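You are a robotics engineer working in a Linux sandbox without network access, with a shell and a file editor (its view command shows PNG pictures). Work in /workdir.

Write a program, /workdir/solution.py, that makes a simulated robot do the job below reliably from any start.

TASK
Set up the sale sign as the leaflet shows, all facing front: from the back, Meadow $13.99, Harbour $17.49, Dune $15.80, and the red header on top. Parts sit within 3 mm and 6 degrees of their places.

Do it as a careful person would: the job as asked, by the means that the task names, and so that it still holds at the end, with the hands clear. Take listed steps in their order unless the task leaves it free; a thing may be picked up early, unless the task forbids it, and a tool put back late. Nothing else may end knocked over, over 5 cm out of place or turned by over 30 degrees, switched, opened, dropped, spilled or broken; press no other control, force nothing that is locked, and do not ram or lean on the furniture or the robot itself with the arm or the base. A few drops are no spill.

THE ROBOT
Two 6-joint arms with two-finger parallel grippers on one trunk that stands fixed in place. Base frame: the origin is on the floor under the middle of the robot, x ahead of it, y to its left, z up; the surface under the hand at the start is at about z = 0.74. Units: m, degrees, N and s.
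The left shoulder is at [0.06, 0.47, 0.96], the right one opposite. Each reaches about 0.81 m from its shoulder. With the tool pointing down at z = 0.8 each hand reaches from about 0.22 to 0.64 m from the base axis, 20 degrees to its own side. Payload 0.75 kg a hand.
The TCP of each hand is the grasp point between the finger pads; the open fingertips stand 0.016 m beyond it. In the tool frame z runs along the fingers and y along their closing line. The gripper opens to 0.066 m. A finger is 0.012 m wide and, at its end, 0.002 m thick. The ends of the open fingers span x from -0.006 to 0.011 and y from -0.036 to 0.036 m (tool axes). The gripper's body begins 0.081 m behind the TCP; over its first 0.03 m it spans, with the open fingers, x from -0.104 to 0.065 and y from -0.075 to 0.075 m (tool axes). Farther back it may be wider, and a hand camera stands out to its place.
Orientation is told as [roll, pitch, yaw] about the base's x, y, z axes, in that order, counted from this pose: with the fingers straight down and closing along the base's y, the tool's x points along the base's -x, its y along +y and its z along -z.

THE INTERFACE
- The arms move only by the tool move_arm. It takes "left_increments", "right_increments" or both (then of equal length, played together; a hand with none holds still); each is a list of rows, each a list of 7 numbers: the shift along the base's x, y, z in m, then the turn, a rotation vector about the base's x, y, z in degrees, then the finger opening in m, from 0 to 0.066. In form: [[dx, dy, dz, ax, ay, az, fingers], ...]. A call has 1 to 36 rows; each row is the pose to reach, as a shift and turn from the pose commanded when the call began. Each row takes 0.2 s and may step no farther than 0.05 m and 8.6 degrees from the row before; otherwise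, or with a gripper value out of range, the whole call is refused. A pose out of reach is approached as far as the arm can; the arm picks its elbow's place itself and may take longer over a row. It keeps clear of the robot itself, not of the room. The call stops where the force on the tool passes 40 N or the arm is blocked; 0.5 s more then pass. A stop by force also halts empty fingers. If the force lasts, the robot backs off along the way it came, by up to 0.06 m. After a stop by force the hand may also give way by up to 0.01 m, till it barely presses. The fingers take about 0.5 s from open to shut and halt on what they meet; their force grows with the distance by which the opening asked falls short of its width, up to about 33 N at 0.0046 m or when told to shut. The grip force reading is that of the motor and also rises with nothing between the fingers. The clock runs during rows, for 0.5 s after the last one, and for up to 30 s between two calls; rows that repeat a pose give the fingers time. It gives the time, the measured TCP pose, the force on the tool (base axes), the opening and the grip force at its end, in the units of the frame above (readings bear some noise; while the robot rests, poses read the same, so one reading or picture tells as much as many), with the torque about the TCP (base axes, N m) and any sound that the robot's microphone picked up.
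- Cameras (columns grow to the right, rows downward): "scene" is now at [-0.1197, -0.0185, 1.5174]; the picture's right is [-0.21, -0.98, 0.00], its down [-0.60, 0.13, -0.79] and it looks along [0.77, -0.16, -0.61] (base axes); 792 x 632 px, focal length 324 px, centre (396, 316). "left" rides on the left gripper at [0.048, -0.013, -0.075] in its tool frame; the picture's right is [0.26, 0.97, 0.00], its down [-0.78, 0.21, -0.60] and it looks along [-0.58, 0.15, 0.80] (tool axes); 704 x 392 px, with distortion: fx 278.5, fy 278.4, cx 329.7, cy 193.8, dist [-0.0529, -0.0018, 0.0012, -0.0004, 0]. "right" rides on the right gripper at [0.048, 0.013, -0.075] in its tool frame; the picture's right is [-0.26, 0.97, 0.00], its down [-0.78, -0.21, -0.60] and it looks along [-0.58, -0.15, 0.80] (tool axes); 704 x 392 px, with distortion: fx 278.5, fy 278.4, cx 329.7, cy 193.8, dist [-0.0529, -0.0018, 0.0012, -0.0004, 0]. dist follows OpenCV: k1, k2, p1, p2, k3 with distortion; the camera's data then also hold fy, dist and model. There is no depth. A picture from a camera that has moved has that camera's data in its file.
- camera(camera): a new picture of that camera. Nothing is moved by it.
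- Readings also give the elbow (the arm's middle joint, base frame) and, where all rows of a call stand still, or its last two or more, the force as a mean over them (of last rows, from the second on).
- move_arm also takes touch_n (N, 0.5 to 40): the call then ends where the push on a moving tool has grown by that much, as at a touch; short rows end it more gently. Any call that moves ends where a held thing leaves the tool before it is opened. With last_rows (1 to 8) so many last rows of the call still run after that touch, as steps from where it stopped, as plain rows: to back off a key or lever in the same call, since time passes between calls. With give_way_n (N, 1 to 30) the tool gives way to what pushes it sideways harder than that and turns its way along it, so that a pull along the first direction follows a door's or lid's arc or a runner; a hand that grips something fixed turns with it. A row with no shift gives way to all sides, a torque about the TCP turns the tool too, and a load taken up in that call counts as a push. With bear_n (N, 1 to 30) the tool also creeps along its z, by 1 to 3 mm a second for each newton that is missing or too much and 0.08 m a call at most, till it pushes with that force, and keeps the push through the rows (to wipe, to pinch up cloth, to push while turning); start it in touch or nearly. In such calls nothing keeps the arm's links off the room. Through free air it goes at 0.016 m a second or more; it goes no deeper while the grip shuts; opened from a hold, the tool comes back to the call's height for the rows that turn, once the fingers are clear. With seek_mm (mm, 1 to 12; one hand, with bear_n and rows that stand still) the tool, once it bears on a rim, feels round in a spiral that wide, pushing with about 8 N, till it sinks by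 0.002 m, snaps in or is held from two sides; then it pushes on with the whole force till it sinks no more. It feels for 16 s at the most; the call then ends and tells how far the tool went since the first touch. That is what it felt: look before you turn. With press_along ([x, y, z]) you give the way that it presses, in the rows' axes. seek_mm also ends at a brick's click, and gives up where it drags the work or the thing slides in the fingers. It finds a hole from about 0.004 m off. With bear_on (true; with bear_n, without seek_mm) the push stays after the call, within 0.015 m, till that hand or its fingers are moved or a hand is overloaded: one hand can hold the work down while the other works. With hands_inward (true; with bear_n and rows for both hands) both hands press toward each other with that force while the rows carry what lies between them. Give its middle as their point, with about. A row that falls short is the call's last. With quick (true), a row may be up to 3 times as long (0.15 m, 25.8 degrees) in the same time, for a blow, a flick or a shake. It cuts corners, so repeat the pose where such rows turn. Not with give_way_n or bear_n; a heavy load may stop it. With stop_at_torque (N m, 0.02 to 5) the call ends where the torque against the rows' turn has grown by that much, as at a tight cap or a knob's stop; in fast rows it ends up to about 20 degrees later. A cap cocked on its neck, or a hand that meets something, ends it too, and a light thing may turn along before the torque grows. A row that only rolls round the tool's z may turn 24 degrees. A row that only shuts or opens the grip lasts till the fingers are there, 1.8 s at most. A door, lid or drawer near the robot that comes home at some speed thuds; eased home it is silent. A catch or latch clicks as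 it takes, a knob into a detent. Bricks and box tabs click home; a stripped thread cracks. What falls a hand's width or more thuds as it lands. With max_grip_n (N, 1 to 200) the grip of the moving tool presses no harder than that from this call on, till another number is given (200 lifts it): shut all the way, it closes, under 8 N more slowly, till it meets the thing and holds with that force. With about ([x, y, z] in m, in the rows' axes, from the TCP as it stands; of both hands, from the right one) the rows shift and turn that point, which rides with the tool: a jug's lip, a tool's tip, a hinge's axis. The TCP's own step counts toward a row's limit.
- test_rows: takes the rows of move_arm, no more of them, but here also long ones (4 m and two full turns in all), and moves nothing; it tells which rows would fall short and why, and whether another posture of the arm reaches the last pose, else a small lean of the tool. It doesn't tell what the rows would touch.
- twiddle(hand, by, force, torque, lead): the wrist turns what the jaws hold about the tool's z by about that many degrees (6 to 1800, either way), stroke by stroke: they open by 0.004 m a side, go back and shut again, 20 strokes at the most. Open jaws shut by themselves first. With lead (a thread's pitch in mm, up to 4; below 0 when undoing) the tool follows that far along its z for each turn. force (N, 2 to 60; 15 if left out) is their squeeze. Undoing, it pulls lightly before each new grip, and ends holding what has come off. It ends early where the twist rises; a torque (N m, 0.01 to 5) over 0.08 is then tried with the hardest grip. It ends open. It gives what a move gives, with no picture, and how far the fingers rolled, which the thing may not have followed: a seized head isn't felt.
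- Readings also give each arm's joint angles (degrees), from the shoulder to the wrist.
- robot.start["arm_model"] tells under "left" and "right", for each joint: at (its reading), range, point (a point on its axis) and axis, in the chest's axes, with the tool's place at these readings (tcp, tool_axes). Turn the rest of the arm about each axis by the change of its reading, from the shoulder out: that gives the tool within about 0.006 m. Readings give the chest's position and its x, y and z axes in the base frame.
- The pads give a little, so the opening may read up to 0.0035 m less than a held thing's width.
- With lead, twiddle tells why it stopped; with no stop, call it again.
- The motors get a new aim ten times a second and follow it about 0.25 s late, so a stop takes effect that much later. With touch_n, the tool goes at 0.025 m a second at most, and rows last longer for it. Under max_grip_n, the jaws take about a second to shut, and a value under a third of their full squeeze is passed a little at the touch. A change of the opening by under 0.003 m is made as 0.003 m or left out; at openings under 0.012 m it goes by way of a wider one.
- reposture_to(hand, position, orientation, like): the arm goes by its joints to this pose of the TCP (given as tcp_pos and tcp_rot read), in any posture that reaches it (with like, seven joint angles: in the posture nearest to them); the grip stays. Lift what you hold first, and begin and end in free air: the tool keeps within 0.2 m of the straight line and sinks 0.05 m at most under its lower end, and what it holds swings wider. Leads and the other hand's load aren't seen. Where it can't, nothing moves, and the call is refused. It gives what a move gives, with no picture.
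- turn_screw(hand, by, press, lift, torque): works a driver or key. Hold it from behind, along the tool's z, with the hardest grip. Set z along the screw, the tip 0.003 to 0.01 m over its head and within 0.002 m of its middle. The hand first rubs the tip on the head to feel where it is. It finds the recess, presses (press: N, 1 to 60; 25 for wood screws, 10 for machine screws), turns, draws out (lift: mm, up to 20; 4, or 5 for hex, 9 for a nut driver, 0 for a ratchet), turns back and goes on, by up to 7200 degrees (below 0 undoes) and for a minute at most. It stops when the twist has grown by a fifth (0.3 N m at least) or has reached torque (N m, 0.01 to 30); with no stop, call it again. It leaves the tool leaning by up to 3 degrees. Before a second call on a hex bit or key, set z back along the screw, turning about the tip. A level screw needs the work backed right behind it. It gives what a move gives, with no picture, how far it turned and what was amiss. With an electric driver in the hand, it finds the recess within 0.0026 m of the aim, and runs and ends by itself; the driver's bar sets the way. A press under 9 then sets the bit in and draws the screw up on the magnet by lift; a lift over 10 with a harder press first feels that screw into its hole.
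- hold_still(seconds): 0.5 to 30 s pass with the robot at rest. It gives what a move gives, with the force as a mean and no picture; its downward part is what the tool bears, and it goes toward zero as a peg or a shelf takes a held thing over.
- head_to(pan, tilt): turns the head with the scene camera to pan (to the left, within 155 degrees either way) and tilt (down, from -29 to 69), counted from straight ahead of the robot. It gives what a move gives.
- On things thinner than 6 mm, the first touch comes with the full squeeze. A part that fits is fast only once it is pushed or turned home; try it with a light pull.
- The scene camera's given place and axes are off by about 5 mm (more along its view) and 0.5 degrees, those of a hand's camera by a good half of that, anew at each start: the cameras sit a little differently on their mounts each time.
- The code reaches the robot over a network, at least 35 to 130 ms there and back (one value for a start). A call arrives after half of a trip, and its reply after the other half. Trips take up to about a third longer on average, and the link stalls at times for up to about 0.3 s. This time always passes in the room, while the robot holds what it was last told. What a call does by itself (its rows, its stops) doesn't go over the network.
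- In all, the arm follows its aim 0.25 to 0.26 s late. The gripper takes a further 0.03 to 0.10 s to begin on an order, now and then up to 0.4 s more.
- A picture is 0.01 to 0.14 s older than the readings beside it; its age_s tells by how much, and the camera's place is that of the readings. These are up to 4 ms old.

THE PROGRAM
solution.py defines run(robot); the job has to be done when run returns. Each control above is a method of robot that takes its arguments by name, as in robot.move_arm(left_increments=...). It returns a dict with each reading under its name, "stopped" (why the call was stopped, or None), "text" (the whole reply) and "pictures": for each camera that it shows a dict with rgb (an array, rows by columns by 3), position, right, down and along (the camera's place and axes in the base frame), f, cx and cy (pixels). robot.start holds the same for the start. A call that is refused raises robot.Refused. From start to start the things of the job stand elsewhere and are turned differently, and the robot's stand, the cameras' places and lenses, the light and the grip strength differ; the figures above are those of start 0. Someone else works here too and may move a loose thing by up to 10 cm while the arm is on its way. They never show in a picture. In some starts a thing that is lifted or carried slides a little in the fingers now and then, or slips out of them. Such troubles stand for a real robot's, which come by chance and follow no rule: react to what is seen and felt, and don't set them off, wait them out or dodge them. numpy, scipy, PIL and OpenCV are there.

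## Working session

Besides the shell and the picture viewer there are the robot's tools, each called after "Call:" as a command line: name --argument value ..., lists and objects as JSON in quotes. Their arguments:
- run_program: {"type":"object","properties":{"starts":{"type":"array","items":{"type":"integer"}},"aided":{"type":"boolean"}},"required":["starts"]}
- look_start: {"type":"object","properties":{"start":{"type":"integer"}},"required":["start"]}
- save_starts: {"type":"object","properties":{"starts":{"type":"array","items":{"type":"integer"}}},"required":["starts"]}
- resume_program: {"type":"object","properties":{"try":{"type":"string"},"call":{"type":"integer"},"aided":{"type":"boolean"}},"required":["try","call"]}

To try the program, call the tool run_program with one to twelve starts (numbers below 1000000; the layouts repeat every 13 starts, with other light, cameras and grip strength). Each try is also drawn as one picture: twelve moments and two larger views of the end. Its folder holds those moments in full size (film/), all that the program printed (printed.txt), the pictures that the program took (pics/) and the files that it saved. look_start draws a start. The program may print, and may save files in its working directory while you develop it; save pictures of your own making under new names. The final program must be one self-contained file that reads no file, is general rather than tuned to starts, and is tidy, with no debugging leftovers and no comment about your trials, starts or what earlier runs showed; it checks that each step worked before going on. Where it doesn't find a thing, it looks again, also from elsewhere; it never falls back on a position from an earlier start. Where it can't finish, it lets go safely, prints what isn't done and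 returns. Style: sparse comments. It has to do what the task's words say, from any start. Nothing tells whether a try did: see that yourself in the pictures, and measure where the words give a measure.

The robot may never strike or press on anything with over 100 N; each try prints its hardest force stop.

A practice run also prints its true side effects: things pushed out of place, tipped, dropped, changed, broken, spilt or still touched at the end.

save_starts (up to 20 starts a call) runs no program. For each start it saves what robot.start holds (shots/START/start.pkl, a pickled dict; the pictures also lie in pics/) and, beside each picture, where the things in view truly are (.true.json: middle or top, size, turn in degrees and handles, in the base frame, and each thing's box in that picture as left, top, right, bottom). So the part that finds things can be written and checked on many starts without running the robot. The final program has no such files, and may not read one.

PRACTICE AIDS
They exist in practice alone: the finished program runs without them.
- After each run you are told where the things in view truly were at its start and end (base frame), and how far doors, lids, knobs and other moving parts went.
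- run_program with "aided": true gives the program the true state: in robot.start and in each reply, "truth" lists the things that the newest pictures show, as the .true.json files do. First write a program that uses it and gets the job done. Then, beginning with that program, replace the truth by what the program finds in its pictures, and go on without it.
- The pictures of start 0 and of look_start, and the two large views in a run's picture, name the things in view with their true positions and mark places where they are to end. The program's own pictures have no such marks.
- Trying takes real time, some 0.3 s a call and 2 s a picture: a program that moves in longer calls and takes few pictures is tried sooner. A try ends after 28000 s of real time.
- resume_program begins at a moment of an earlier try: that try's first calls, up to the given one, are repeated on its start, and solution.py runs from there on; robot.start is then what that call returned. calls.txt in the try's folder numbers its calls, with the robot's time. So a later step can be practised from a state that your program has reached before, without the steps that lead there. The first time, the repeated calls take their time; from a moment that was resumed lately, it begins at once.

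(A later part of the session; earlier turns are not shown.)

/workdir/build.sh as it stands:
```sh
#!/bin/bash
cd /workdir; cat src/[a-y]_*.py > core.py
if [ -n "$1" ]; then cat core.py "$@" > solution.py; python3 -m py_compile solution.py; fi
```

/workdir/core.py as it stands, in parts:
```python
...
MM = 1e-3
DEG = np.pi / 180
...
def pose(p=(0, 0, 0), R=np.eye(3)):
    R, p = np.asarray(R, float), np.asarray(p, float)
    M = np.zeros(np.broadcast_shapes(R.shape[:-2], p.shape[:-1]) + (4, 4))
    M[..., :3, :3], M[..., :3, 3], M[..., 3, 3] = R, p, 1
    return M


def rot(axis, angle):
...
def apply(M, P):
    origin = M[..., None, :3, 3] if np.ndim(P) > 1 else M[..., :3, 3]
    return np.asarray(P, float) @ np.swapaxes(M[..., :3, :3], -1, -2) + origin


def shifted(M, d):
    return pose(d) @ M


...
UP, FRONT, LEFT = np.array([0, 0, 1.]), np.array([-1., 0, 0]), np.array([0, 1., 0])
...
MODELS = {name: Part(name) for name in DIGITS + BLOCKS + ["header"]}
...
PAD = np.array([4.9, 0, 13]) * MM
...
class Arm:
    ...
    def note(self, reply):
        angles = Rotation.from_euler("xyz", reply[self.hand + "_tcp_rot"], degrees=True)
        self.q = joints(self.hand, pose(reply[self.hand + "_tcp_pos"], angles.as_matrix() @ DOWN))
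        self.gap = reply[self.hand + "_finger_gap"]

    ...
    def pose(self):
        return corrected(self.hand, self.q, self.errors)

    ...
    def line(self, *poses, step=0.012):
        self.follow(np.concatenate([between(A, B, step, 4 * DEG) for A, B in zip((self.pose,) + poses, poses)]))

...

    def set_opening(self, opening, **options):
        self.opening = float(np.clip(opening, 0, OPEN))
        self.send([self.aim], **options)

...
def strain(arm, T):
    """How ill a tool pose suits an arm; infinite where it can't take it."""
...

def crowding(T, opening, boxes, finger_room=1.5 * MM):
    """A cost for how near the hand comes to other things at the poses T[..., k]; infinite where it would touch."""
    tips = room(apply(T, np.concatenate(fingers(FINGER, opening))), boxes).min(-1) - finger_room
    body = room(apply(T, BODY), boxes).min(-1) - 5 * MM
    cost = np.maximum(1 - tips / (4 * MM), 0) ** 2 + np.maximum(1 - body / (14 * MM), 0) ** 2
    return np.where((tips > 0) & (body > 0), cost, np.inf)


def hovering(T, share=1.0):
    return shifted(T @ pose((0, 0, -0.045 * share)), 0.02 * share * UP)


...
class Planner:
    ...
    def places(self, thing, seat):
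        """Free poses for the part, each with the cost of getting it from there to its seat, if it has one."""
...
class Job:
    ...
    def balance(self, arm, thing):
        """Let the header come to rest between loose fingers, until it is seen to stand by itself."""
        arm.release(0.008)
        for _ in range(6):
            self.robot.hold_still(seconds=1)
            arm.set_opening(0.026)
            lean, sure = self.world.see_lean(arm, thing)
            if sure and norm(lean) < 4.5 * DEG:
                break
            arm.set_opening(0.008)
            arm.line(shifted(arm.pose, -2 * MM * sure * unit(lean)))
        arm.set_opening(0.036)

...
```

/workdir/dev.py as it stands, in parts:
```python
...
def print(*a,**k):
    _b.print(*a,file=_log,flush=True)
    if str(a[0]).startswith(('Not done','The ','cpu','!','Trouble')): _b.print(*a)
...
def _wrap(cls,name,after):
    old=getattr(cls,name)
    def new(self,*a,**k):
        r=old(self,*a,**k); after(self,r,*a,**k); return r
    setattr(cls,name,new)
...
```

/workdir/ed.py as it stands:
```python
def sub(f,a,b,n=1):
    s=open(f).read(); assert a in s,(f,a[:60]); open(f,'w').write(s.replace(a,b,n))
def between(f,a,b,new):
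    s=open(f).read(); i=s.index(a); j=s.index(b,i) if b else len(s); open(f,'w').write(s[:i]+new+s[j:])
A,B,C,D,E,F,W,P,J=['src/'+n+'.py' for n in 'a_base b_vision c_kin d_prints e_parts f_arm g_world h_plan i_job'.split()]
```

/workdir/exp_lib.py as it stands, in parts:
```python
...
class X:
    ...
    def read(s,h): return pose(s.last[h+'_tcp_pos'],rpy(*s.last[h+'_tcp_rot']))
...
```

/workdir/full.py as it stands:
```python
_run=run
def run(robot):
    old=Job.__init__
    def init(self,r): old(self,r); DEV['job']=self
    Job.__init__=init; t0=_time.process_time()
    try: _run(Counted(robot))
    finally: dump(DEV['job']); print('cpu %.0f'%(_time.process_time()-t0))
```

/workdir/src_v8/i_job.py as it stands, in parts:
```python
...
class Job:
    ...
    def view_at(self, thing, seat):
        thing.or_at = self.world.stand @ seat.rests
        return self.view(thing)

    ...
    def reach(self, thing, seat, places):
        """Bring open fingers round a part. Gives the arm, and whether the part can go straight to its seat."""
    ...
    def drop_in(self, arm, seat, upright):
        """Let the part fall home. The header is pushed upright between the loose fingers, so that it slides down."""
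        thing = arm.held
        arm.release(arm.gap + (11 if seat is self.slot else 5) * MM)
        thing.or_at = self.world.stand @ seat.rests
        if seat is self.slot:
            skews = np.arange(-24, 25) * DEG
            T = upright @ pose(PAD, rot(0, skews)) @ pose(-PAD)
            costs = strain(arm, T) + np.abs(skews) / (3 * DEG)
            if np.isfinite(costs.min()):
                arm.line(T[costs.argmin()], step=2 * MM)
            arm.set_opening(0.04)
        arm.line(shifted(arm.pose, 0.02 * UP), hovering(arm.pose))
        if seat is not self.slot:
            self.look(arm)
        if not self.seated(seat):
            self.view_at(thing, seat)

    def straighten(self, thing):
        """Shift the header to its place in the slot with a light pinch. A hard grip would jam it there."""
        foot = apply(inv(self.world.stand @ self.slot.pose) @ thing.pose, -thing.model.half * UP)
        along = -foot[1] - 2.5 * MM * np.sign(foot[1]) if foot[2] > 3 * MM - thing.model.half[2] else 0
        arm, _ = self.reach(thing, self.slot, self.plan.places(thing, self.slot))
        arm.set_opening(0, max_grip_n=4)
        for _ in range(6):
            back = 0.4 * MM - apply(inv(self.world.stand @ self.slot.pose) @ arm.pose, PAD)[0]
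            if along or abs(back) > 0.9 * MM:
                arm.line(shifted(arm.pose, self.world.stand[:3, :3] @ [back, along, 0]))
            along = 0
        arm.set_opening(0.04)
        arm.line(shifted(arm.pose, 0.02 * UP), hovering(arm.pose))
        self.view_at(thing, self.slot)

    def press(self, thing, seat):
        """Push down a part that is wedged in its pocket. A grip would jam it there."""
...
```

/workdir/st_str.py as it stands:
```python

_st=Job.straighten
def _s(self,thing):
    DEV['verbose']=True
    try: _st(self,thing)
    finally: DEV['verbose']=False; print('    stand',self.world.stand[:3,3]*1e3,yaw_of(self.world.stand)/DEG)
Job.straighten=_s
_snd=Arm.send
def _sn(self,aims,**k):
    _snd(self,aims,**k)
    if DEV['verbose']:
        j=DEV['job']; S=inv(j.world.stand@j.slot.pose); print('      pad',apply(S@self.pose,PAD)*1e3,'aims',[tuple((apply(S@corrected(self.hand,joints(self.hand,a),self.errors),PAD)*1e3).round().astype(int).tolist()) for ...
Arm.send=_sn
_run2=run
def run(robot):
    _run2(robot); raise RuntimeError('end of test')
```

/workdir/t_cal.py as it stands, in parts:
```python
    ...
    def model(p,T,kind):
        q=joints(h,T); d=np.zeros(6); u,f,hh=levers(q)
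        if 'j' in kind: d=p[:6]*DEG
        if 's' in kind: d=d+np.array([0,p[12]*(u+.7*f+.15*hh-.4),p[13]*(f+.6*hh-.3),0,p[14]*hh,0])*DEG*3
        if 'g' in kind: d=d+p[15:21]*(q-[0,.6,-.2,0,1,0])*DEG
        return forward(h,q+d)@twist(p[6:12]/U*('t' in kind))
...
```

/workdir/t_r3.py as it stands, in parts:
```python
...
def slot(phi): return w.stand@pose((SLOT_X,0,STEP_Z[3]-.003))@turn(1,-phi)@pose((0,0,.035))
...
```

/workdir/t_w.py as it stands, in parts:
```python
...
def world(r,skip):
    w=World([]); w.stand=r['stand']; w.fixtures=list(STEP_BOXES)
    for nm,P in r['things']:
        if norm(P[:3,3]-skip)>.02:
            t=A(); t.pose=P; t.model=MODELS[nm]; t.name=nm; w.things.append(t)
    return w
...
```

```bash
cd /workdir && grep -n -A60 "the header" runs/033_start86/log.txt | cut -c1-210 | head -60
```

```text
23:===== the header c26
24-  -- view c26
25-L7 c30 r S0.93/2273 [hea 9 9 4 9 0 8 7 3 1 5] lean5.9 pitch-0.0 z819 off[-2.5 -0.4 -0.3 -0.2 -5.8 -0.3]
26-  -- straighten c30
27-  -- reach c30
28-      pad [ -16.9 -109.4   68.5] aims [(-12, -110, 80), (-12, -110, 80), (-12, -110, 80)] lag [ 0.3  0.5  0.8 -0.6  0.1  0.4] gap 37.9
29-    mv r n14 to [ 664 -228  901] err [ 0.6  0.1 -0.5] 0.4deg q [ 15  49 -41  27  58 -83]
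30-L8 c32 r S0.89/1261 [hea 9 9 4 7 3 1 1 5] lean5.4 pitch-0.2 z820 off[-3.7 -2.1  1.2 -0.1 -5.5 -0.3]
31-      pad [-12.1 -99.9  37.6] aims [(-9, -99, 61), (-7, -96, 51), (-7, -96, 51)] lag [-0.2  0.1  1.8 -0.1 -0.2 -0.6] gap 37.9
32-    mv r n3 to [ 672 -216  871] err [-0.9 -0.5 -1.4] 0.1deg q [ 16  54 -44  28  57 -83]
33-      pad [ -4.3 -90.   12.2] aims [(-3, -91, 33), (0, -87, 25), (0, -87, 25)] lag [-0.1  0.8  0.4 -0.2  0.5 -0.3] gap 37.9
34-    mv r n3 to [ 678 -207  845] err [ 1.  -0.5 -1.1] 0.4deg q [ 17  59 -49  27  56 -83]
35-      pad [ -3.7 -89.3  14.1] aims [(2, -87, 46), (1, -86, 51), (1, -86, 51)] lag [-0.1  3.2 -0.4 -0.5  0.3  0.1] gap 37.9
36-    mv r n1 to [ 678 -207  845] err [1.6 0.2 0.8] 0.4deg q [ 17  59 -49  27  56 -82]
37-      pad [ -6.2 -89.4  13.9] aims [(-1, -88, 49), (-1, -88, 49)] lag [ 0.1  3.  -0.  -0.6 -0.2  0.4] gap 37.9
38-    mv r n1 to [ 678 -207  845] err [-0.9  0.2  0.6] 0.2deg q [ 17  59 -48  27  56 -82]
39-      pad [ -5.5 -90.7  16.7] aims [(-1, -88, 49)] lag [-0.1  2.6  0.3 -0.1 -0.2 -0.2] gap 7.7
40-      pad [ -4.4 -89.8  16.3] aims [(-1, -91, 31), (4, -92, 28), (4, -92, 28)] lag [ 0.3 -0.1  1.8  0.3  0.3 -0.5] gap 7.7
41-    mv r n1 to [ 683 -208  849] err [-4.8  1.  -0.4] 1.0deg q [ 17  60 -51  27  59 -82]
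42-      pad [ -1.8 -89.1  16.5] aims [(7, -92, 27), (7, -92, 27)] lag [ 0.4 -0.4  2.3  0.2  0.   0. ] gap 8.3
43-    mv r n1 to [ 683 -207  848] err [-2.2  0.7  0.2] 0.6deg q [ 17  62 -55  27  61 -81]
44-      pad [  3.2 -89.2  17.1] aims [(9, -92, 27), (9, -92, 27)] lag [ 0.4  0.5  0.4 -0.2  0.5  0.4] gap 11.7
45-    mv r n1 to [ 684 -206  849] err [ 2.8 -0.1  0.6] 0.3deg q [ 17  64 -59  26  62 -80]
46-      pad [  0.8 -89.7  16.8] aims [(10, -88, 51), (8, -88, 55), (8, -88, 55)] lag [ 0.   3.3 -0.3 -0.3  0.6  0.1] gap 10.9
47-    mv r n1 to [ 683 -206  849] err [ 0.4 -0.5 -0.3] 0.4deg q [ 17  62 -56  26  61 -81]
48-      pad [  0.6 -89.2  17.8] aims [(8, -88, 55)] lag [-0.   3.1  0.1  0.1  0.4 -0.3] gap 39.8
49-      pad [ -10.9 -112.5   76.9] aims [(-5, -106, 102), (-9, -112, 110), (-9, -112, 110)] lag [ 0.   3.2 -0.8 -0.2  0.5 -0. ] gap 39.8
50-    mv r n6 to [ 671 -228  907] err [ 0.9 -1.2  1.9] 0.3deg q [ 15  53 -49  27  64 -82]
51-  -- view c43
52-      pad [-176.7 -102.    61.6] aims [(-176, -100, 84), (-176, -100, 84), (-176, -100, 84)] lag [-0.1  2.5 -0.1 -0.1 -0.2 -0. ] gap 65.8
53-    mv r n15 to [ 513 -215  893] err [ 0.5 -0.1  0.8] 0.3deg q [ 30  32 -15   0  67  -1]
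54-L9 c45 r S0.93/2256 [hea 9 9 4 9 0 8 7 3 1 1 5] lean0.6 pitch0.0 z819 off[ 0.6  0.7 -0.5 -0.2 -0.5 -0.1]
55-    stand [ 474.5 -114.   740.3] -0.2384120024394639
56-  -- inspect c45
57-  -- view c45
58-L10 c47 r S0.93/2399 [hea 9 9 4 9 0 8 7 3 1 1 5] lean0.9 pitch0.1 z819 off[ 1.   0.7 -0.5 -0.  -0.9  0.1]
59-  -- view c47
60-L11 c49 r S0.90/1595 [hea 9 9 har 4 7 3 1 mea 2] lean0.7 pitch-0.3 z819 off[-1.1  0.3 -0.4 -0.3 -0.4  0.2]
61-  -- view c49
62-L12 c51 r S0.89/2065 [hea har 0 8 dun 1 5 mea 2] lean0.0 pitch-0.1 z819 off[-0.2  0.2 -0.9 -0.1  0.   0. ]
63-The sign is set up.
64-left off [ 0.7  0.1 -0.4 -2.8 -1.5 -0.4] gain [ 0. -0. -0.  0.  0. -0.] shift [-0.   0.3  0.1]
65-right off [-0.5 -0.1  0.4 -0.1 -0.5  0.4] gain [ 0.1  0.1  0.1  0.   0.  -0. ] shift [-2.  -1.  -1.7]
66-stand [ 473.9 -115.2   -0.2]
67-hea(685,-116,818,0) 9(638,-178,792,0) 9(637,-210,792,0) har(572,-31,780,-1) 4(572,-177,780,0) 9(572,-209,780,0) 0(506,-209,768,-1) 8(505,-177,768,0) 7(572,-135,780,0) 3(638,-136,792,0) 1(638,-104,792,0) dun(
68-cpu 20
```

```bash
cd /workdir && cat > solution.py <<'E'
def run(robot):
    print({k:v for k,v in robot.start.items() if k.startswith('right')}); print(robot.start['text'][:600])
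    robot.camera(camera='right')
E
```

```text
(no output)
```

Call:
resume_program --try "032_start86" --call 574

```text
start 86: the program ran to its end; ended at 974 s after 1 calls; force stops 0; side effects: sign header is still touched; picture: runs/034_start86/film.png
truly, at the start (base frame, m): dune style block middle [0.419, -0.303, 0.754], turned -115.0 degrees; harbour style block middle [0.594, -0.456, 0.754], turned -93.0 degrees; meadow style block middle [0.601, -0.29, 0.754], turned -81.0 degrees; number one cube middle [0.436, 0.013, 0.754], turned -109.0 degrees; number five cube middle [0.684, 0.133, 0.754], turned -120.0 degrees; number eight cube middle [0.633, 0.089, 0.754], turned -64.0 degrees; number zero cube middle [0.511, -0.28, 0.754], turned -66.0 degrees; number one cube middle [0.597, -0.364, 0.754], turned -124.0 degrees; number seven cube middle [0.536, 0.084, 0.754], turned -113.0 degrees; number four cube middle [0.594, 0.151, 0.754], turned -122.0 degrees; number nine cube middle [0.443, 0.067, 0.754], turned -82.0 degrees; number one cube middle [0.347, 0.244, 0.754], turned -117.0 degrees; number three cube middle [0.477, 0.269, 0.754], turned -55.0 degrees; number nine cube middle [0.391, 0.176, 0.754], turned -82.0 degrees; number nine cube middle [0.613, 0.314, 0.754], turned -109.0 degrees; sale header middle [0.663, -0.351, 0.781], turned -87.0 degrees
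truly, at the end (base frame, m): dune style block middle [0.502, -0.027, 0.767], turned -94.0 degrees; harbour style block middle [0.568, -0.031, 0.779], turned -94.0 degrees; meadow style block middle [0.634, -0.035, 0.791], turned -94.0 degrees; number one cube middle [0.564, -0.103, 0.779], turned -94.0 degrees; number five cube middle [0.496, -0.129, 0.767], turned -94.0 degrees; number eight cube middle [0.492, -0.172, 0.767], turned -94.0 degrees; number zero cube middle [0.49, -0.204, 0.767], turned -94.0 degrees; number one cube middle [0.63, -0.107, 0.791], turned -94.0 degrees; number seven cube middle [0.561, -0.135, 0.779], turned -94.0 degrees; number four cube middle [0.559, -0.177, 0.779], turned -94.0 degrees; number nine cube middle [0.624, -0.181, 0.791], turned -94.0 degrees; number one cube middle [0.497, -0.098, 0.767], turned -94.0 degrees; number three cube middle [0.627, -0.139, 0.791], turned -94.0 degrees; number nine cube middle [0.622, -0.213, 0.791], turned -94.0 degrees; number nine cube middle [0.556, -0.208, 0.779], turned -94.0 degrees; sale header middle [0.671, -0.121, 0.826], turned -94.0 degrees
{'right_tcp_pos': [0.6602, -0.2172, 0.8525], 'right_tcp_rot': [-6.3, -27.3, 90.4], 'right_force': [-4.1, -1.1, 0.6], 'right_moment': [0.16, -0.33, -0.17], 'right_finger_gap': 0.0065, 'right_grasp_force': 4.0, 'right_joint angles': [15.6, 68.9, 0.0, 17.9, 24.7, 79.8, -74.8], 'right_elbow': [0.35, -0.3889, 1.012], "right joints allow a turn about the tool's z of": [250.0, -100.0]}
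time_s: 974.0
left_tcp_pos: [0.3224, 0.4747, 1.0029]
left_tcp_rot: [2.7, 1.0, -1.7]
left_force: [0.2, 0.0, -0.3]
left_moment: [-0.02, 0.04, 0.0]
left_finger_gap: 0.0398
left_grasp_force: 0.0
left_joint angles: [1.1, -16.5, 0.0, 118.4, -2.8, 79.1, -0.1]
left_elbow: [0.032, 0.471, 1.2649]
right_tcp_pos: [0.6602, -0.2172, 0.8525]
right_tcp_rot: [-6.3, -27.3, 90.4]
right_force: [-4.1, -1.1, 0.6]
right_moment: [0.16, -0.33, -0.17]
right_finger_gap: 0.0065
right_grasp_force: 4.0
right_joint angles: [15.6, 68.9, 0.0, 17.9, 24.7, 79.8, -74.8]
right_elbow: [0.35, -0.3889, 1.012]
right joints allow a tu
```

```bash
cd /workdir && cp core_032.py solution.py
```

```text
(no output)
```

```bash
cd /workdir && python3 - <<'E'
from ed import *
sub(P,'''def crowding(T, opening''','''def eased(arm, T):
    """The tool's pose, turned about its pads as little as the arm needs to get there; failing that, where it is."""
    skews = np.arange(-24, 25) * DEG
    T = T @ pose(PAD, rot(0, skews)) @ pose(-PAD)
    costs = strain(arm, T) + np.abs(skews) / (3 * DEG)
    return T[costs.argmin()] if np.isfinite(costs.min()) else arm.pose


def crowding(T, opening''')
between(J,'''            skews = np.arange(-24, 25) * DEG''','''            arm.set_opening(0.04)''','''            arm.line(eased(arm, upright), step=2 * MM)
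''')
between(J,'''    def straighten(''','''        arm.set_opening(0.04)
        arm.line(shifted(arm.pose, 0.02 * UP), hovering(arm.pose))
        self.view_at(thing, self.slot)''','''    def straighten(self, thing):
        """Pinch the header lightly where it should stand, and shift it off the rim. A hard grip would jam it."""
        def local(M, point):
            return apply(inv(self.world.stand @ self.slot.pose) @ M, point)

        foot = local(thing.pose, -thing.model.half * UP)
        arm, _ = self.reach(thing, self.slot, self.plan.places(thing, self.slot))
        T = eased(arm, shifted(arm.pose, (0.4 * MM - local(arm.pose, PAD)[0]) * self.world.stand[:3, 0]))
        for _ in range(6):
            if abs(local(arm.pose, PAD)[0] - 0.4 * MM) < 0.9 * MM:
                arm.set_opening(0, max_grip_n=4)
                if foot[2] > 3 * MM - thing.model.half[2]:
                    arm.line(shifted(arm.pose, -(foot[1] + 2.5 * MM * np.sign(foot[1])) * self.world.stand[:3, 1]))
                break
            arm.line(T)
''')
E
sed -n '/def drop_in/,/def press/p' src/i_job.py; ./build.sh dev.py full.py st_str.py
```

```text
    def drop_in(self, arm, seat, upright):
        """Let the part fall home. The header is pushed upright between the loose fingers, so that it slides down."""
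        thing = arm.held
        arm.release(arm.gap + (11 if seat is self.slot else 5) * MM)
        thing.or_at = self.world.stand @ seat.rests
        if seat is self.slot:
            arm.line(eased(arm, upright), step=2 * MM)
            arm.set_opening(0.04)
        arm.line(shifted(arm.pose, 0.02 * UP), hovering(arm.pose))
        if seat is not self.slot:
            self.look(arm)
        if not self.seated(seat):
            self.view_at(thing, seat)

    def straighten(self, thing):
        """Pinch the header lightly where it should stand, and shift it off the rim. A hard grip would jam it."""
        def local(M, point):
            return apply(inv(self.world.stand @ self.slot.pose) @ M, point)

        foot = local(thing.pose, -thing.model.half * UP)
        arm, _ = self.reach(thing, self.slot, self.plan.places(thing, self.slot))
        T = eased(arm, shifted(arm.pose, (0.4 * MM - local(arm.pose, PAD)[0]) * self.world.stand[:3, 0]))
        for _ in range(6):
            if abs(local(arm.pose, PAD)[0] - 0.4 * MM) < 0.9 * MM:
                arm.set_opening(0, max_grip_n=4)
                if foot[2] > 3 * MM - thing.model.half[2]:
                    arm.line(shifted(arm.pose, -(foot[1] + 2.5 * MM * np.sign(foot[1])) * self.world.stand[:3, 1]))
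                break
            arm.line(T)
        arm.set_opening(0.04)
        arm.line(shifted(arm.pose, 0.02 * UP), hovering(arm.pose))
        self.view_at(thing, self.slot)

    def press(self, thing, seat):
```

Call:
resume_program --try "032_start86" --call 561

```text
start 86: the program crashed; ended at 1115 s after 85 calls; force stops 0; side effects: none; picture: runs/035_start86/film.png
truly, at the start (base frame, m): dune style block middle [0.419, -0.303, 0.754], turned -115.0 degrees; harbour style block middle [0.594, -0.456, 0.754], turned -93.0 degrees; meadow style block middle [0.601, -0.29, 0.754], turned -81.0 degrees; number one cube middle [0.436, 0.013, 0.754], turned -109.0 degrees; number five cube middle [0.684, 0.133, 0.754], turned -120.0 degrees; number eight cube middle [0.633, 0.089, 0.754], turned -64.0 degrees; number zero cube middle [0.511, -0.28, 0.754], turned -66.0 degrees; number one cube middle [0.597, -0.364, 0.754], turned -124.0 degrees; number seven cube middle [0.536, 0.084, 0.754], turned -113.0 degrees; number four cube middle [0.594, 0.151, 0.754], turned -122.0 degrees; number nine cube middle [0.443, 0.067, 0.754], turned -82.0 degrees; number one cube middle [0.347, 0.244, 0.754], turned -117.0 degrees; number three cube middle [0.477, 0.269, 0.754], turned -55.0 degrees; number nine cube middle [0.391, 0.176, 0.754], turned -82.0 degrees; number nine cube middle [0.613, 0.314, 0.754], turned -109.0 degrees; sale header middle [0.663, -0.351, 0.781], turned -87.0 degrees
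truly, at the end (base frame, m): dune style block middle [0.505, -0.025, 0.767], turned -90.0 degrees; harbour style block middle [0.57, -0.026, 0.779], turned -90.0 degrees; meadow style block middle [0.636, -0.025, 0.791], turned -90.0 degrees; number one cube middle [0.571, -0.098, 0.779], turned -90.0 degrees; number five cube middle [0.505, -0.13, 0.767], turned -90.0 degrees; number eight cube middle [0.504, -0.172, 0.767], turned -90.0 degrees; number zero cube middle [0.505, -0.204, 0.767], turned -90.0 degrees; number one cube middle [0.637, -0.097, 0.791], turned -90.0 degrees; number seven cube middle [0.57, -0.13, 0.779], turned -90.0 degrees; number four cube middle [0.571, -0.172, 0.779], turned -90.0 degrees; number nine cube middle [0.637, -0.171, 0.791], turned -90.0 degrees; number one cube middle [0.504, -0.098, 0.767], turned -89.0 degrees; number three cube middle [0.636, -0.13, 0.791], turned -90.0 degrees; number nine cube middle [0.636, -0.204, 0.791], turned -90.0 degrees; number nine cube middle [0.571, -0.204, 0.779], turned -90.0 degrees; sale header middle [0.683, -0.109, 0.819], turned -90.0 degrees
The sign is set up.
cpu 31
Traceback (most recent call last):
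  File "solution.py", line 2237, in run
    _run2(robot); raise RuntimeError('end of test')
                  ^^^^^^^^^^^^^^^^^^^^^^^^^^^^^^^^^
RuntimeError: end of test
```

Call:
resume_program --try "032_start83" --call 576

```text
start 83: the program crashed; ended at 1159 s after 104 calls; force stops 0; side effects: none; picture: runs/036_start83/film.png
truly, at the start (base frame, m): dune style block middle [0.391, -0.204, 0.754], turned -81.0 degrees; harbour style block middle [0.428, -0.404, 0.754], turned -93.0 degrees; meadow style block middle [0.597, -0.337, 0.754], turned -76.0 degrees; number one cube middle [0.423, 0.093, 0.754], turned -126.0 degrees; number five cube middle [0.729, 0.188, 0.754], turned -56.0 degrees; number eight cube middle [0.632, 0.053, 0.754], turned -70.0 degrees; number zero cube middle [0.444, -0.312, 0.754], turned -120.0 degrees; number one cube middle [0.521, -0.384, 0.754], turned -93.0 degrees; number seven cube middle [0.537, 0.08, 0.754], turned -57.0 degrees; number four cube middle [0.56, 0.139, 0.754], turned -134.0 degrees; number nine cube middle [0.613, 0.139, 0.754], turned -107.0 degrees; number one cube middle [0.424, 0.15, 0.754], turned -65.0 degrees; number three cube middle [0.608, 0.235, 0.754], turned -108.0 degrees; number nine cube middle [0.452, 0.211, 0.754], turned -85.0 degrees; number nine cube middle [0.54, 0.298, 0.754], turned -57.0 degrees; sale header middle [0.674, -0.381, 0.781], turned -91.0 degrees
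truly, at the end (base frame, m): dune style block middle [0.504, -0.026, 0.767], turned -90.0 degrees; harbour style block middle [0.57, -0.026, 0.779], turned -90.0 degrees; meadow style block middle [0.636, -0.026, 0.791], turned -90.0 degrees; number one cube middle [0.504, -0.098, 0.767], turned -90.0 degrees; number five cube middle [0.504, -0.13, 0.767], turned -90.0 degrees; number eight cube middle [0.504, -0.172, 0.767], turned -90.0 degrees; number zero cube middle [0.504, -0.204, 0.767], turned -90.0 degrees; number one cube middle [0.571, -0.097, 0.779], turned -90.0 degrees; number seven cube middle [0.57, -0.13, 0.779], turned -90.0 degrees; number four cube middle [0.57, -0.172, 0.779], turned -90.0 degrees; number nine cube middle [0.571, -0.204, 0.779], turned -90.0 degrees; number one cube middle [0.637, -0.097, 0.791], turned -91.0 degrees; number three cube middle [0.636, -0.13, 0.791], turned -90.0 degrees; number nine cube middle [0.637, -0.171, 0.791], turned -90.0 degrees; number nine cube middle [0.636, -0.204, 0.791], turned -90.0 degrees; sale header middle [0.683, -0.11, 0.819], turned -90.0 degrees
The sign is set up.
cpu 31
Traceback (most recent call last):
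  File "solution.py", line 2237, in run
    _run2(robot); raise RuntimeError('end of test')
                  ^^^^^^^^^^^^^^^^^^^^^^^^^^^^^^^^^
RuntimeError: end of test
```

```bash
cd /workdir && cp core_032.py solution.py; for r in runs/035_* runs/036_*; do echo $r; grep -A70 "the header" $r/log.txt | grep -E "^L|pad|--|stand|Trouble" | sed -E 's/aims.*lag.*gap/gap/; s/\[hea[^]]*\]//' | cut -c1-130 | head -48; done
```

```text
runs/035_start86
  -- view c36
L10 c38 r S0.93/2528  lean5.6 pitch-0.2 z819 off[-2.5 -0.2 -0.4 -0.2 -5.5 -0.2]
  -- straighten c38
  -- reach c38
      pad [ -13.8 -110.3   68.9] gap 36.0
L11 c40 r S0.87/1369  lean5.6 pitch-0.3 z819 off[-3.5 -1.1  0.5 -0.1 -5.7  0.1]
      pad [ -7.5 -98.9  37.5] gap 36.0
      pad [ -4.  -87.4  11.6] gap 36.0
      pad [ -2.6 -87.2  11.9] gap 36.0
      pad [ -5.6 -89.4  11.2] gap 36.0
      pad [  0.9 -90.2  10.9] gap 36.0
      pad [ -1.  -90.2   9.6] gap 7.5
      pad [ -2.5 -90.1   9.7] gap 39.9
      pad [ -12.5 -112.    66.8] gap 39.9
  -- view c48
      pad [-174.8 -102.2   60.9] gap 66.0
L12 c50 r S0.93/2273  lean5.3 pitch-0.0 z819 off[-2.2  0.6 -0.7 -0.1 -5.1 -0. ]
    stand [ 473.9 -115.4  739.9] -0.24146908478049792
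  -- view c50
L13 c52 r S0.93/2256  lean6.0 pitch-0.1 z819 off[-2.2  0.6 -0.4 -0.  -5.9  0. ]
  -- straighten c52
  -- reach c52
      pad [ -16.6 -109.5   68.1] gap 38.1
L14 c54 r S0.86/1189  lean5.5 pitch-0.2 z820 off[-3.6 -1.   1.  -0.1 -5.5  0. ]
      pad [-10.5 -99.1  37.5] gap 38.1
      pad [ -4.8 -89.3  12.9] gap 38.1
      pad [  1.3 -89.5  13.1] gap 38.1
      pad [  0.9 -90.   11.5] gap 10.2
      pad [ -2.7 -89.   10.8] gap 39.8
      pad [ -14.  -110.7   69.3] gap 39.8
  -- view c60
      pad [-176.1 -101.6   61. ] gap 65.6
L15 c62 r S0.93/2314  lean5.3 pitch-0.2 z819 off[-2.8  1.  -0.3 -0.2 -5.3 -0.2]
    stand [ 473.9 -115.3  739.7] -0.2995558418259493
  -- view c62
L16 c64 r S0.93/2297  lean5.8 pitch0.0 z819 off[-2.1  1.2 -0.4 -0.  -5.8  0.1]
  -- straighten c64
  -- reach c64
      pad [ -15.4 -108.8   68. ] gap 37.7
L17 c66 r S0.88/1305  lean5.5 pitch-0.3 z819 off[-3.5 -0.   0.7 -0.2 -5.6 -0. ]
      pad [-11.7 -96.8  37.9] gap 37.7
      pad [ -5.1 -87.8  12.2] gap 37.7
      pad [  0.9 -88.   12.4] gap 37.7
      pad [  2.1 -89.6  11.2] gap 11.2
      pad [  1.9 -89.6  11.3] gap 40.1
      pad [  -9.9 -111.9   68.2] gap 40.1
  -- view c72
      pad [-175.9 -100.9   61. ] gap 66.0
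runs/036_start83
  -- view c64
L22 c66 r S0.93/1743  lean3.9 pitch-0.2 z820 off[-3.4 -1.4  0.1 -0.1 -3.5 -0.3]
  -- straighten c66
  -- reach c66
      pad [ -16.  -111.9   69.6] gap 38.2
L23 c68 r S0.90/1208  lean3.5 pitch-0.5 z821 off[-3.4 -2.6  0.9 -0.4 -3.5 -0.3]
      pad [ -9.6 -99.6  39.9] gap 38.2
      pad [ -4.2 -90.3  14.3] gap 38.2
      pad [  1.3 -90.9  14.4] gap 38.2
      pad [ -1.5 -92.6   9.4] gap 38.2
      pad [  1.5 -90.   15.8] gap 38.2
      pad [ -0.7 -91.4  12.5] gap 38.2
      pad [ -1.  -89.5  12.6] gap 38.2
      pad [  0.2 -90.   15.1] gap 38.2
      pad [  0.2 -90.   15.9] gap 41.0
      pad [ -11.1 -112.1   72. ] gap 41.0
  -- view c78
      pad [-128.2 -126.2   58.8] gap 65.9
L24 c80 r S0.92/1983  lean3.8 pitch0.2 z819 off[-1.8 -0.3 -0.9  0.3 -3.6  0.2]
    stand [ 470.3 -108.8  740.2] 0.2721494066856125
  -- view c80
L25 c82 r S0.93/1890  lean4.1 pitch0.2 z819 off[-2.1 -0.7 -0.6  0.2 -3.9  0.2]
  -- straighten c82
  -- reach c82
      pad [ -14.3 -111.1   68.1] gap 38.2
L26 c84 r S0.89/1183  lean3.6 pitch-0.3 z820 off[-3.1 -1.6  0.5 -0.2 -3.6 -0.2]
      pad [  -9.6 -100.1   38.1] gap 38.2
      pad [ -4.3 -89.   12.5] gap 38.2
      pad [  1.4 -89.1  12.8] gap 38.2
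      pad [  0.8 -90.1  10. ] gap 38.2
      pad [ -0.4 -89.7  13.2] gap 8.6
      pad [  1.1 -90.3  13.6] gap 40.0
      pad [ -11.1 -112.7   67.7] gap 40.0
  -- view c91
      pad [-127.6 -125.5   59.7] gap 65.9
L27 c93 r S0.92/1889  lean0.5 pitch-0.0 z819 off[-0.3 -0.8 -0.3  0.1 -0.3 -0. ]
    stand [ 470.4 -108.6  740. ] 0.2530383664479555
  -- inspect c93
  -- view c93
L28 c95 r S0.94/2107  lean0.3 pitch-0.0 z819 off[-0.4 -0.8  0.   0.  -0.3 -0. ]
  -- view c95
L29 c97 r S0.90/1764  lean-0.4 pitch-0.0 z818 off[-0.3 -0.2 -0.6 -0.3  0.1  0.9]
  -- view c97
L30 c99 r S0.89/1871  lean-0.0 pitch-0.2 z818 off[-0.4  0.  -1.  -0.3 -0.   0.1]
stand [ 470.1 -108.9    0.4]
```

```bash
cd /workdir && python3 - <<'E'
from ed import *
sub(J,'''                arm.set_opening(0, max_grip_n=4)
''','''                arm.set_opening(0, max_grip_n=4)
                arm.wait()
''')
sub(J,'''            self.robot.hold_still(seconds=1)
''','''            arm.wait()
''')
sub(F,'''    def set_opening(self''','''    def wait(self):
        self.note(self.robot.hold_still(seconds=1))

    def set_opening(self''')
E
cat >> st_str.py <<'E'
def _w(self,r): 
    j=DEV['job']; print('      pad(wait)',apply(inv(j.world.stand@j.slot.pose)@self.pose,PAD)*1e3,'gap %.1f'%(self.gap*1e3))
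_wrap(Arm,'wait',_w)
E
./build.sh dev.py full.py st_str.py
```

```text
(no output)
```

Call:
resume_program --try "032_start86" --call 561

```text
start 86: the program crashed; ended at 1086 s after 72 calls; force stops 0; side effects: none; picture: runs/037_start86/film.png
truly, at the start (base frame, m): dune style block middle [0.419, -0.303, 0.754], turned -115.0 degrees; harbour style block middle [0.594, -0.456, 0.754], turned -93.0 degrees; meadow style block middle [0.601, -0.29, 0.754], turned -81.0 degrees; number one cube middle [0.436, 0.013, 0.754], turned -109.0 degrees; number five cube middle [0.684, 0.133, 0.754], turned -120.0 degrees; number eight cube middle [0.633, 0.089, 0.754], turned -64.0 degrees; number zero cube middle [0.511, -0.28, 0.754], turned -66.0 degrees; number one cube middle [0.597, -0.364, 0.754], turned -124.0 degrees; number seven cube middle [0.536, 0.084, 0.754], turned -113.0 degrees; number four cube middle [0.594, 0.151, 0.754], turned -122.0 degrees; number nine cube middle [0.443, 0.067, 0.754], turned -82.0 degrees; number one cube middle [0.347, 0.244, 0.754], turned -117.0 degrees; number three cube middle [0.477, 0.269, 0.754], turned -55.0 degrees; number nine cube middle [0.391, 0.176, 0.754], turned -82.0 degrees; number nine cube middle [0.613, 0.314, 0.754], turned -109.0 degrees; sale header middle [0.663, -0.351, 0.781], turned -87.0 degrees
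truly, at the end (base frame, m): dune style block middle [0.504, -0.027, 0.767], turned -90.0 degrees; harbour style block middle [0.57, -0.026, 0.779], turned -90.0 degrees; meadow style block middle [0.636, -0.025, 0.791], turned -90.0 degrees; number one cube middle [0.571, -0.098, 0.779], turned -90.0 degrees; number five cube middle [0.505, -0.13, 0.767], turned -90.0 degrees; number eight cube middle [0.504, -0.172, 0.767], turned -90.0 degrees; number zero cube middle [0.505, -0.204, 0.767], turned -90.0 degrees; number one cube middle [0.637, -0.097, 0.791], turned -90.0 degrees; number seven cube middle [0.57, -0.13, 0.779], turned -90.0 degrees; number four cube middle [0.571, -0.172, 0.779], turned -90.0 degrees; number nine cube middle [0.637, -0.171, 0.791], turned -90.0 degrees; number one cube middle [0.504, -0.098, 0.767], turned -89.0 degrees; number three cube middle [0.636, -0.13, 0.791], turned -90.0 degrees; number nine cube middle [0.636, -0.204, 0.791], turned -90.0 degrees; number nine cube middle [0.57, -0.204, 0.779], turned -90.0 degrees; sale header middle [0.683, -0.11, 0.819], turned -90.0 degrees
The sign is set up.
cpu 28
Traceback (most recent call last):
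  File "solution.py", line 2241, in run
    _run2(robot); raise RuntimeError('end of test')
                  ^^^^^^^^^^^^^^^^^^^^^^^^^^^^^^^^^
RuntimeError: end of test
```

```bash
cd /workdir; for r in runs/037_*; do echo $r; grep -A120 "the header" $r/log.txt | grep -E "^L|pad|straighten|Trouble" | sed -E 's/aims.*lag/lag/; s/\[hea[^]]*\]//' | cut -c1-130 | head -48; done
```

```text
runs/037_start86
L7 c30 r S0.93/2311  lean5.0 pitch-0.2 z819 off[-3.4 -0.5 -0.2 -0.4 -4.9 -0.6]
  -- straighten c30
      pad [ -17.7 -110.    69.2] lag [ 0.2  0.3  1.2 -0.2 -0.1 -0.1] gap 37.9
L8 c32 r S0.88/1252  lean5.1 pitch-0.5 z820 off[-4.1 -2.8  1.3 -0.3 -5.1 -0.3]
      pad [ -11.7 -100.6   37.8] lag [-0.2  0.3  1.5  0.  -0.1 -0.5] gap 37.9
      pad [ -5.3 -90.4  13.2] lag [-0.1  0.5  0.8 -0.1  0.3 -0.3] gap 37.9
      pad [  1.1 -90.3  12.6] lag [ 0.2  0.7  0.5 -0.3 -0.1  0.2] gap 37.9
      pad [  1.2 -90.5  12.2] lag [ 0.1  1.3 -0.7 -0.2  0.9  0.4] gap 10.9
      pad(wait) [  1.3 -90.5  12.2] gap 10.9
      pad [  1.1 -90.5  12.2] lag [ 0.1  1.5 -1.2 -0.3  1.3  0.5] gap 39.8
      pad [ -11.5 -111.3   69.7] lag [ 0.2  3.   0.  -0.3 -0.2  0.1] gap 39.8
      pad [-178.2 -103.4   61.9] lag [-0.1  2.3  0.2  0.1 -0.3  0. ] gap 65.6
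L9 c41 r S0.94/2260  lean5.8 pitch0.1 z819 off[-1.8 -0.2 -0.8 -0.1 -5.6  0. ]
L10 c43 r S0.93/2376  lean6.1 pitch0.1 z819 off[-1.6 -0.2 -0.7 -0.  -6.1  0.2]
  -- straighten c43
      pad [ -13.7 -109.8   68.7] lag [ 0.2  0.7  0.2 -0.7  0.4  0.5] gap 37.7
L11 c45 r S0.89/1333  lean5.5 pitch-0.4 z821 off[-3.8 -3.   1.7 -0.5 -5.6 -0.3]
      pad [ -11.2 -101.7   40.7] lag [-0.2  0.   1.6 -0.1 -0.1 -0.3] gap 37.7
      pad [ -5.5 -92.6  14.6] lag [-0.3  0.2  1.3 -0.2  0.3 -0.2] gap 37.7
      pad [ -5.2 -89.9  14.4] lag [-0.2  0.2  1.2 -0.3 -0.2 -0.1] gap 37.7
      pad [  0.7 -89.4  13.8] lag [ 0.2  0.5  0.7  0.   0.1 -0.1] gap 37.7
      pad [  1.3 -90.1  11. ] lag [ 0.2  0.7  0.8 -0.1 -0.3  0. ] gap 11.1
      pad(wait) [  1.2 -90.1  11. ] gap 10.9
      pad [  0.9 -90.3  12.4] lag [ 0.1  0.8  0.4 -0.1  0.3  0. ] gap 39.9
      pad [ -11.9 -112.1   70.1] lag [ 0.2  2.7  0.7 -0.2 -0.8 -0.2] gap 39.9
      pad [-177.5 -103.5   62.1] lag [-0.2  2.6 -0.2 -0.   0.1 -0.1] gap 66.0
L12 c55 r S0.92/2117  lean-0.1 pitch0.0 z818 off[ 1.4 -0.  -1.1  0.   0.2  0.2]
L13 c57 r S0.91/2163  lean1.8 pitch0.7 z817 off[ 3.7  1.9 -1.9  0.7 -1.7  1.2]
L14 c59 r S0.90/1599  lean0.7 pitch-0.4 z819 off[-0.8 -0.3 -0.5 -0.4 -0.3  0.5]
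L15 c61 r S0.94/2068  lean0.0 pitch-0.2 z819 off[-0.3 -0.1 -0.4 -0.5  0.1 -0.5]
L16 c63 r S0.81/1156  lean0.8 pitch-0.2 z819 off[-1.1 -0.5  0.4  0.2 -0.6 -0.1]
L17 c65 r S0.87/2034  lean-0.1 pitch-0.1 z818 off[-0.2 -0.4 -0.8 -0.1 -0.   0. ]
L18 c67 r S0.92/2322  lean0.7 pitch0.4 z818 off[ 2.2  1.3 -1.4  0.4 -0.7  0.7]
```

```bash
cd /workdir && python3 - <<'E'
from ed import *
sub(J,'''                arm.wait()
                if foot''','''                if foot''')
sub(J,'''            arm.wait()
''','''            self.robot.hold_still(seconds=1)
''')
sub(F,'''    def wait(self):
        self.note(self.robot.hold_still(seconds=1))

''','')
between(J,'''    def straighten(''','''                arm.set_opening(0, max_grip_n=4)''','''    def straighten(self, thing):
        """Pinch the header lightly a little past upright, and shift it off the rim. A hard grip would jam it."""
        def local(M, point):
            return apply(inv(self.world.stand @ self.slot.pose) @ M, point)

        foot, top = local(thing.pose, thing.model.half * [-UP, UP])
        aim = 0.4 * MM + (foot[0] - top[0]) / 4
        arm, _ = self.reach(thing, self.slot, self.plan.places(thing, self.slot))
        T = eased(arm, shifted(arm.pose, (aim - local(arm.pose, PAD)[0]) * self.world.stand[:3, 0]))
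        for _ in range(6):
            if abs(local(arm.pose, PAD)[0] - aim) < MM:
''')
s=open('st_str.py').read(); open('st_str.py','w').write(s[:s.index('def _w(self')])
E
./build.sh dev.py full.py st_str.py; python3 - <<'E'
from core import *
print(apply(np.eye(4), MODELS['header'].half*[-UP,UP]))
E
```

```text
[[ 0.     0.    -0.035]
 [ 0.     0.     0.035]]
```

Call:
resume_program --try "032_start86" --call 561

```text
start 86: the program crashed; ended at 1092 s after 78 calls; force stops 0; side effects: none; picture: runs/038_start86/film.png
truly, at the start (base frame, m): dune style block middle [0.419, -0.303, 0.754], turned -115.0 degrees; harbour style block middle [0.594, -0.456, 0.754], turned -93.0 degrees; meadow style block middle [0.601, -0.29, 0.754], turned -81.0 degrees; number one cube middle [0.436, 0.013, 0.754], turned -109.0 degrees; number five cube middle [0.684, 0.133, 0.754], turned -120.0 degrees; number eight cube middle [0.633, 0.089, 0.754], turned -64.0 degrees; number zero cube middle [0.511, -0.28, 0.754], turned -66.0 degrees; number one cube middle [0.597, -0.364, 0.754], turned -124.0 degrees; number seven cube middle [0.536, 0.084, 0.754], turned -113.0 degrees; number four cube middle [0.594, 0.151, 0.754], turned -122.0 degrees; number nine cube middle [0.443, 0.067, 0.754], turned -82.0 degrees; number one cube middle [0.347, 0.244, 0.754], turned -117.0 degrees; number three cube middle [0.477, 0.269, 0.754], turned -55.0 degrees; number nine cube middle [0.391, 0.176, 0.754], turned -82.0 degrees; number nine cube middle [0.613, 0.314, 0.754], turned -109.0 degrees; sale header middle [0.663, -0.351, 0.781], turned -87.0 degrees
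truly, at the end (base frame, m): dune style block middle [0.504, -0.027, 0.767], turned -90.0 degrees; harbour style block middle [0.57, -0.026, 0.779], turned -90.0 degrees; meadow style block middle [0.636, -0.025, 0.791], turned -90.0 degrees; number one cube middle [0.571, -0.098, 0.779], turned -89.0 degrees; number five cube middle [0.505, -0.13, 0.767], turned -90.0 degrees; number eight cube middle [0.505, -0.173, 0.767], turned -90.0 degrees; number zero cube middle [0.505, -0.205, 0.767], turned -90.0 degrees; number one cube middle [0.637, -0.097, 0.791], turned -90.0 degrees; number seven cube middle [0.57, -0.13, 0.779], turned -90.0 degrees; number four cube middle [0.571, -0.172, 0.779], turned -90.0 degrees; number nine cube middle [0.638, -0.171, 0.791], turned -90.0 degrees; number one cube middle [0.504, -0.099, 0.767], turned -89.0 degrees; number three cube middle [0.636, -0.13, 0.791], turned -90.0 degrees; number nine cube middle [0.637, -0.204, 0.791], turned -90.0 degrees; number nine cube middle [0.571, -0.204, 0.779], turned -90.0 degrees; sale header middle [0.683, -0.109, 0.819], turned -90.0 degrees
The sign is set up.
cpu 26
Traceback (most recent call last):
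  File "solution.py", line 2238, in run
    _run2(robot); raise RuntimeError('end of test')
                  ^^^^^^^^^^^^^^^^^^^^^^^^^^^^^^^^^
RuntimeError: end of test
```

Call:
resume_program --try "032_start83" --call 576

```text
start 83: the program crashed; ended at 1138 s after 90 calls; force stops 0; side effects: none; picture: runs/039_start83/film.png
truly, at the start (base frame, m): dune style block middle [0.391, -0.204, 0.754], turned -81.0 degrees; harbour style block middle [0.428, -0.404, 0.754], turned -93.0 degrees; meadow style block middle [0.597, -0.337, 0.754], turned -76.0 degrees; number one cube middle [0.423, 0.093, 0.754], turned -126.0 degrees; number five cube middle [0.729, 0.188, 0.754], turned -56.0 degrees; number eight cube middle [0.632, 0.053, 0.754], turned -70.0 degrees; number zero cube middle [0.444, -0.312, 0.754], turned -120.0 degrees; number one cube middle [0.521, -0.384, 0.754], turned -93.0 degrees; number seven cube middle [0.537, 0.08, 0.754], turned -57.0 degrees; number four cube middle [0.56, 0.139, 0.754], turned -134.0 degrees; number nine cube middle [0.613, 0.139, 0.754], turned -107.0 degrees; number one cube middle [0.424, 0.15, 0.754], turned -65.0 degrees; number three cube middle [0.608, 0.235, 0.754], turned -108.0 degrees; number nine cube middle [0.452, 0.211, 0.754], turned -85.0 degrees; number nine cube middle [0.54, 0.298, 0.754], turned -57.0 degrees; sale header middle [0.674, -0.381, 0.781], turned -91.0 degrees
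truly, at the end (base frame, m): dune style block middle [0.505, -0.025, 0.767], turned -90.0 degrees; harbour style block middle [0.57, -0.026, 0.779], turned -90.0 degrees; meadow style block middle [0.636, -0.026, 0.791], turned -90.0 degrees; number one cube middle [0.504, -0.098, 0.767], turned -90.0 degrees; number five cube middle [0.504, -0.13, 0.767], turned -90.0 degrees; number eight cube middle [0.504, -0.172, 0.767], turned -90.0 degrees; number zero cube middle [0.504, -0.204, 0.767], turned -90.0 degrees; number one cube middle [0.57, -0.098, 0.779], turned -90.0 degrees; number seven cube middle [0.57, -0.13, 0.779], turned -90.0 degrees; number four cube middle [0.57, -0.172, 0.779], turned -90.0 degrees; number nine cube middle [0.571, -0.204, 0.779], turned -90.0 degrees; number one cube middle [0.637, -0.097, 0.791], turned -91.0 degrees; number three cube middle [0.636, -0.13, 0.791], turned -90.0 degrees; number nine cube middle [0.637, -0.171, 0.791], turned -90.0 degrees; number nine cube middle [0.636, -0.204, 0.791], turned -90.0 degrees; sale header middle [0.683, -0.109, 0.819], turned -90.0 degrees
The sign is set up.
cpu 29
Traceback (most recent call last):
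  File "solution.py", line 2238, in run
    _run2(robot); raise RuntimeError('end of test')
                  ^^^^^^^^^^^^^^^^^^^^^^^^^^^^^^^^^
RuntimeError: end of test
```

```bash
cd /workdir; for r in runs/038_* runs/039_*; do echo $r; grep -A120 "the header" $r/log.txt | grep -E "^L|pad|straighten|Trouble" | sed -E 's/aims.*lag.*gap/gap/; s/\[hea[^]]*\]//' | cut -c1-100 | head -40; done
```

```text
runs/038_start86
L8 c34 r S0.93/2206  lean5.5 pitch-0.6 z820 off[-4.9 -0.8  0.8 -0.8 -5.4 -1.3]
  -- straighten c34
      pad [ -16.7 -109.3   72. ] gap 35.9
L9 c36 r S0.88/1343  lean5.1 pitch-0.7 z821 off[-4.6 -3.3  1.5 -0.5 -5.2 -0.3]
      pad [ -12.9 -100.7   41.3] gap 35.9
      pad [-10.3 -99.1  39. ] gap 35.9
      pad [ -10.1 -100.1   41.6] gap 35.9
      pad [ -6.2 -90.2  12.8] gap 35.9
      pad [  2.8 -89.9  12.4] gap 35.9
      pad [ -1.7 -88.    6. ] gap 7.0
      pad [ -0.3 -88.4   7.1] gap 39.9
      pad [ -10.3 -110.8   65.5] gap 39.9
      pad [-177.9 -103.4   62.1] gap 66.0
L10 c46 r S0.93/2255  lean5.5 pitch-0.1 z819 off[-2.4  0.5 -0.6 -0.2 -5.3 -0.2]
L11 c48 r S0.94/2330  lean6.1 pitch0.0 z819 off[-1.9  0.6 -0.5 -0.  -6.   0.1]
  -- straighten c48
      pad [ -15.6 -109.5   67.3] gap 37.9
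L12 c50 r S0.88/1337  lean5.3 pitch-0.6 z820 off[-4.  -2.7  1.8 -0.5 -5.4 -0.3]
      pad [ -10.6 -101.6   39.8] gap 37.9
      pad [-11.2 -99.9  40. ] gap 37.9
      pad [ -6.6 -91.3  12.9] gap 37.9
      pad [ -3.4 -90.6  15.5] gap 37.9
      pad [ -7.1 -90.9  13.9] gap 37.9
      pad [  0.4 -91.4  12.2] gap 37.9
      pad [  5.7 -90.8  17.5] gap 37.9
      pad [  1.9 -91.4  14.5] gap 37.9
      pad [  0.9 -91.1  16.7] gap 9.5
      pad [  0.9 -91.   17.1] gap 40.5
      pad [ -11.  -113.4   74.9] gap 40.5
      pad [-177.5 -102.6   61.7] gap 66.0
L13 c63 r S0.92/2222  lean0.4 pitch-0.0 z819 off[ 1.1  1.  -0.8 -0.1 -0.2 -0. ]
L14 c65 r S0.93/2146  lean0.6 pitch0.4 z818 off[ 2.2  2.2 -1.5  0.4 -0.6  0.7]
L15 c67 r S0.90/1578  lean0.4 pitch-0.3 z819 off[-0.4  0.7 -0.6 -0.2 -0.1  0.4]
L16 c69 r S0.93/2003  lean0.5 pitch-0.2 z819 off[-0.5  1.  -0.4 -0.5 -0.3 -0.2]
L17 c71 r S0.82/1219  lean1.0 pitch-0.1 z819 off[-0.6 -0.   0.3  0.3 -0.7  0.2]
L18 c73 r S0.87/2025  lean0.0 pitch-0.1 z818 off[-0.4  0.5 -0.9 -0.1 -0.  -0. ]
runs/039_start83
L21 c66 r S0.93/2165  lean4.5 pitch0.0 z819 off[-2.  -0.7 -0.6  0.2 -4.   0.2]
  -- straighten c66
      pad [ -13.2 -111.3   68.7] gap 38.2
L22 c68 r S0.88/1205  lean3.8 pitch-0.4 z820 off[-3.3 -2.1  1.1 -0.1 -3.7 -0.2]
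      pad [  -9.5 -100.5   39.1] gap 38.2
      pad [ -4.1 -90.1  14.4] gap 38.2
      pad [  3.2 -89.5  14.1] gap 38.2
      pad [  3.8 -91.2  13.6] gap 38.2
      pad [  0.2 -91.1  12.9] gap 38.2
      pad [  1.3 -89.9  15.8] gap 38.2
      pad [ -0.1 -88.3  14. ] gap 9.0
      pad [ -1.  -88.5  14. ] gap 39.6
      pad [ -11.7 -110.3   69.5] gap 39.6
      pad [-126.5 -125.8   59.6] gap 65.5
L23 c79 r S0.93/1983  lean0.5 pitch0.2 z819 off[ 0.3  0.1 -0.7  0.3 -0.1  0.2]
L24 c81 r S0.94/2007  lean0.4 pitch0.1 z819 off[ 0.1 -0.  -0.3  0.2 -0.2  0.2]
L25 c83 r S0.92/1776  lean-0.1 pitch-0.1 z818 off[-0.2  0.3 -0.8 -0.2  0.   0.2]
L26 c85 r S0.92/2079  lean0.2 pitch-0.0 z818 off[-0.4  0.5 -0.1 -0.2  0.  -0.3]
```

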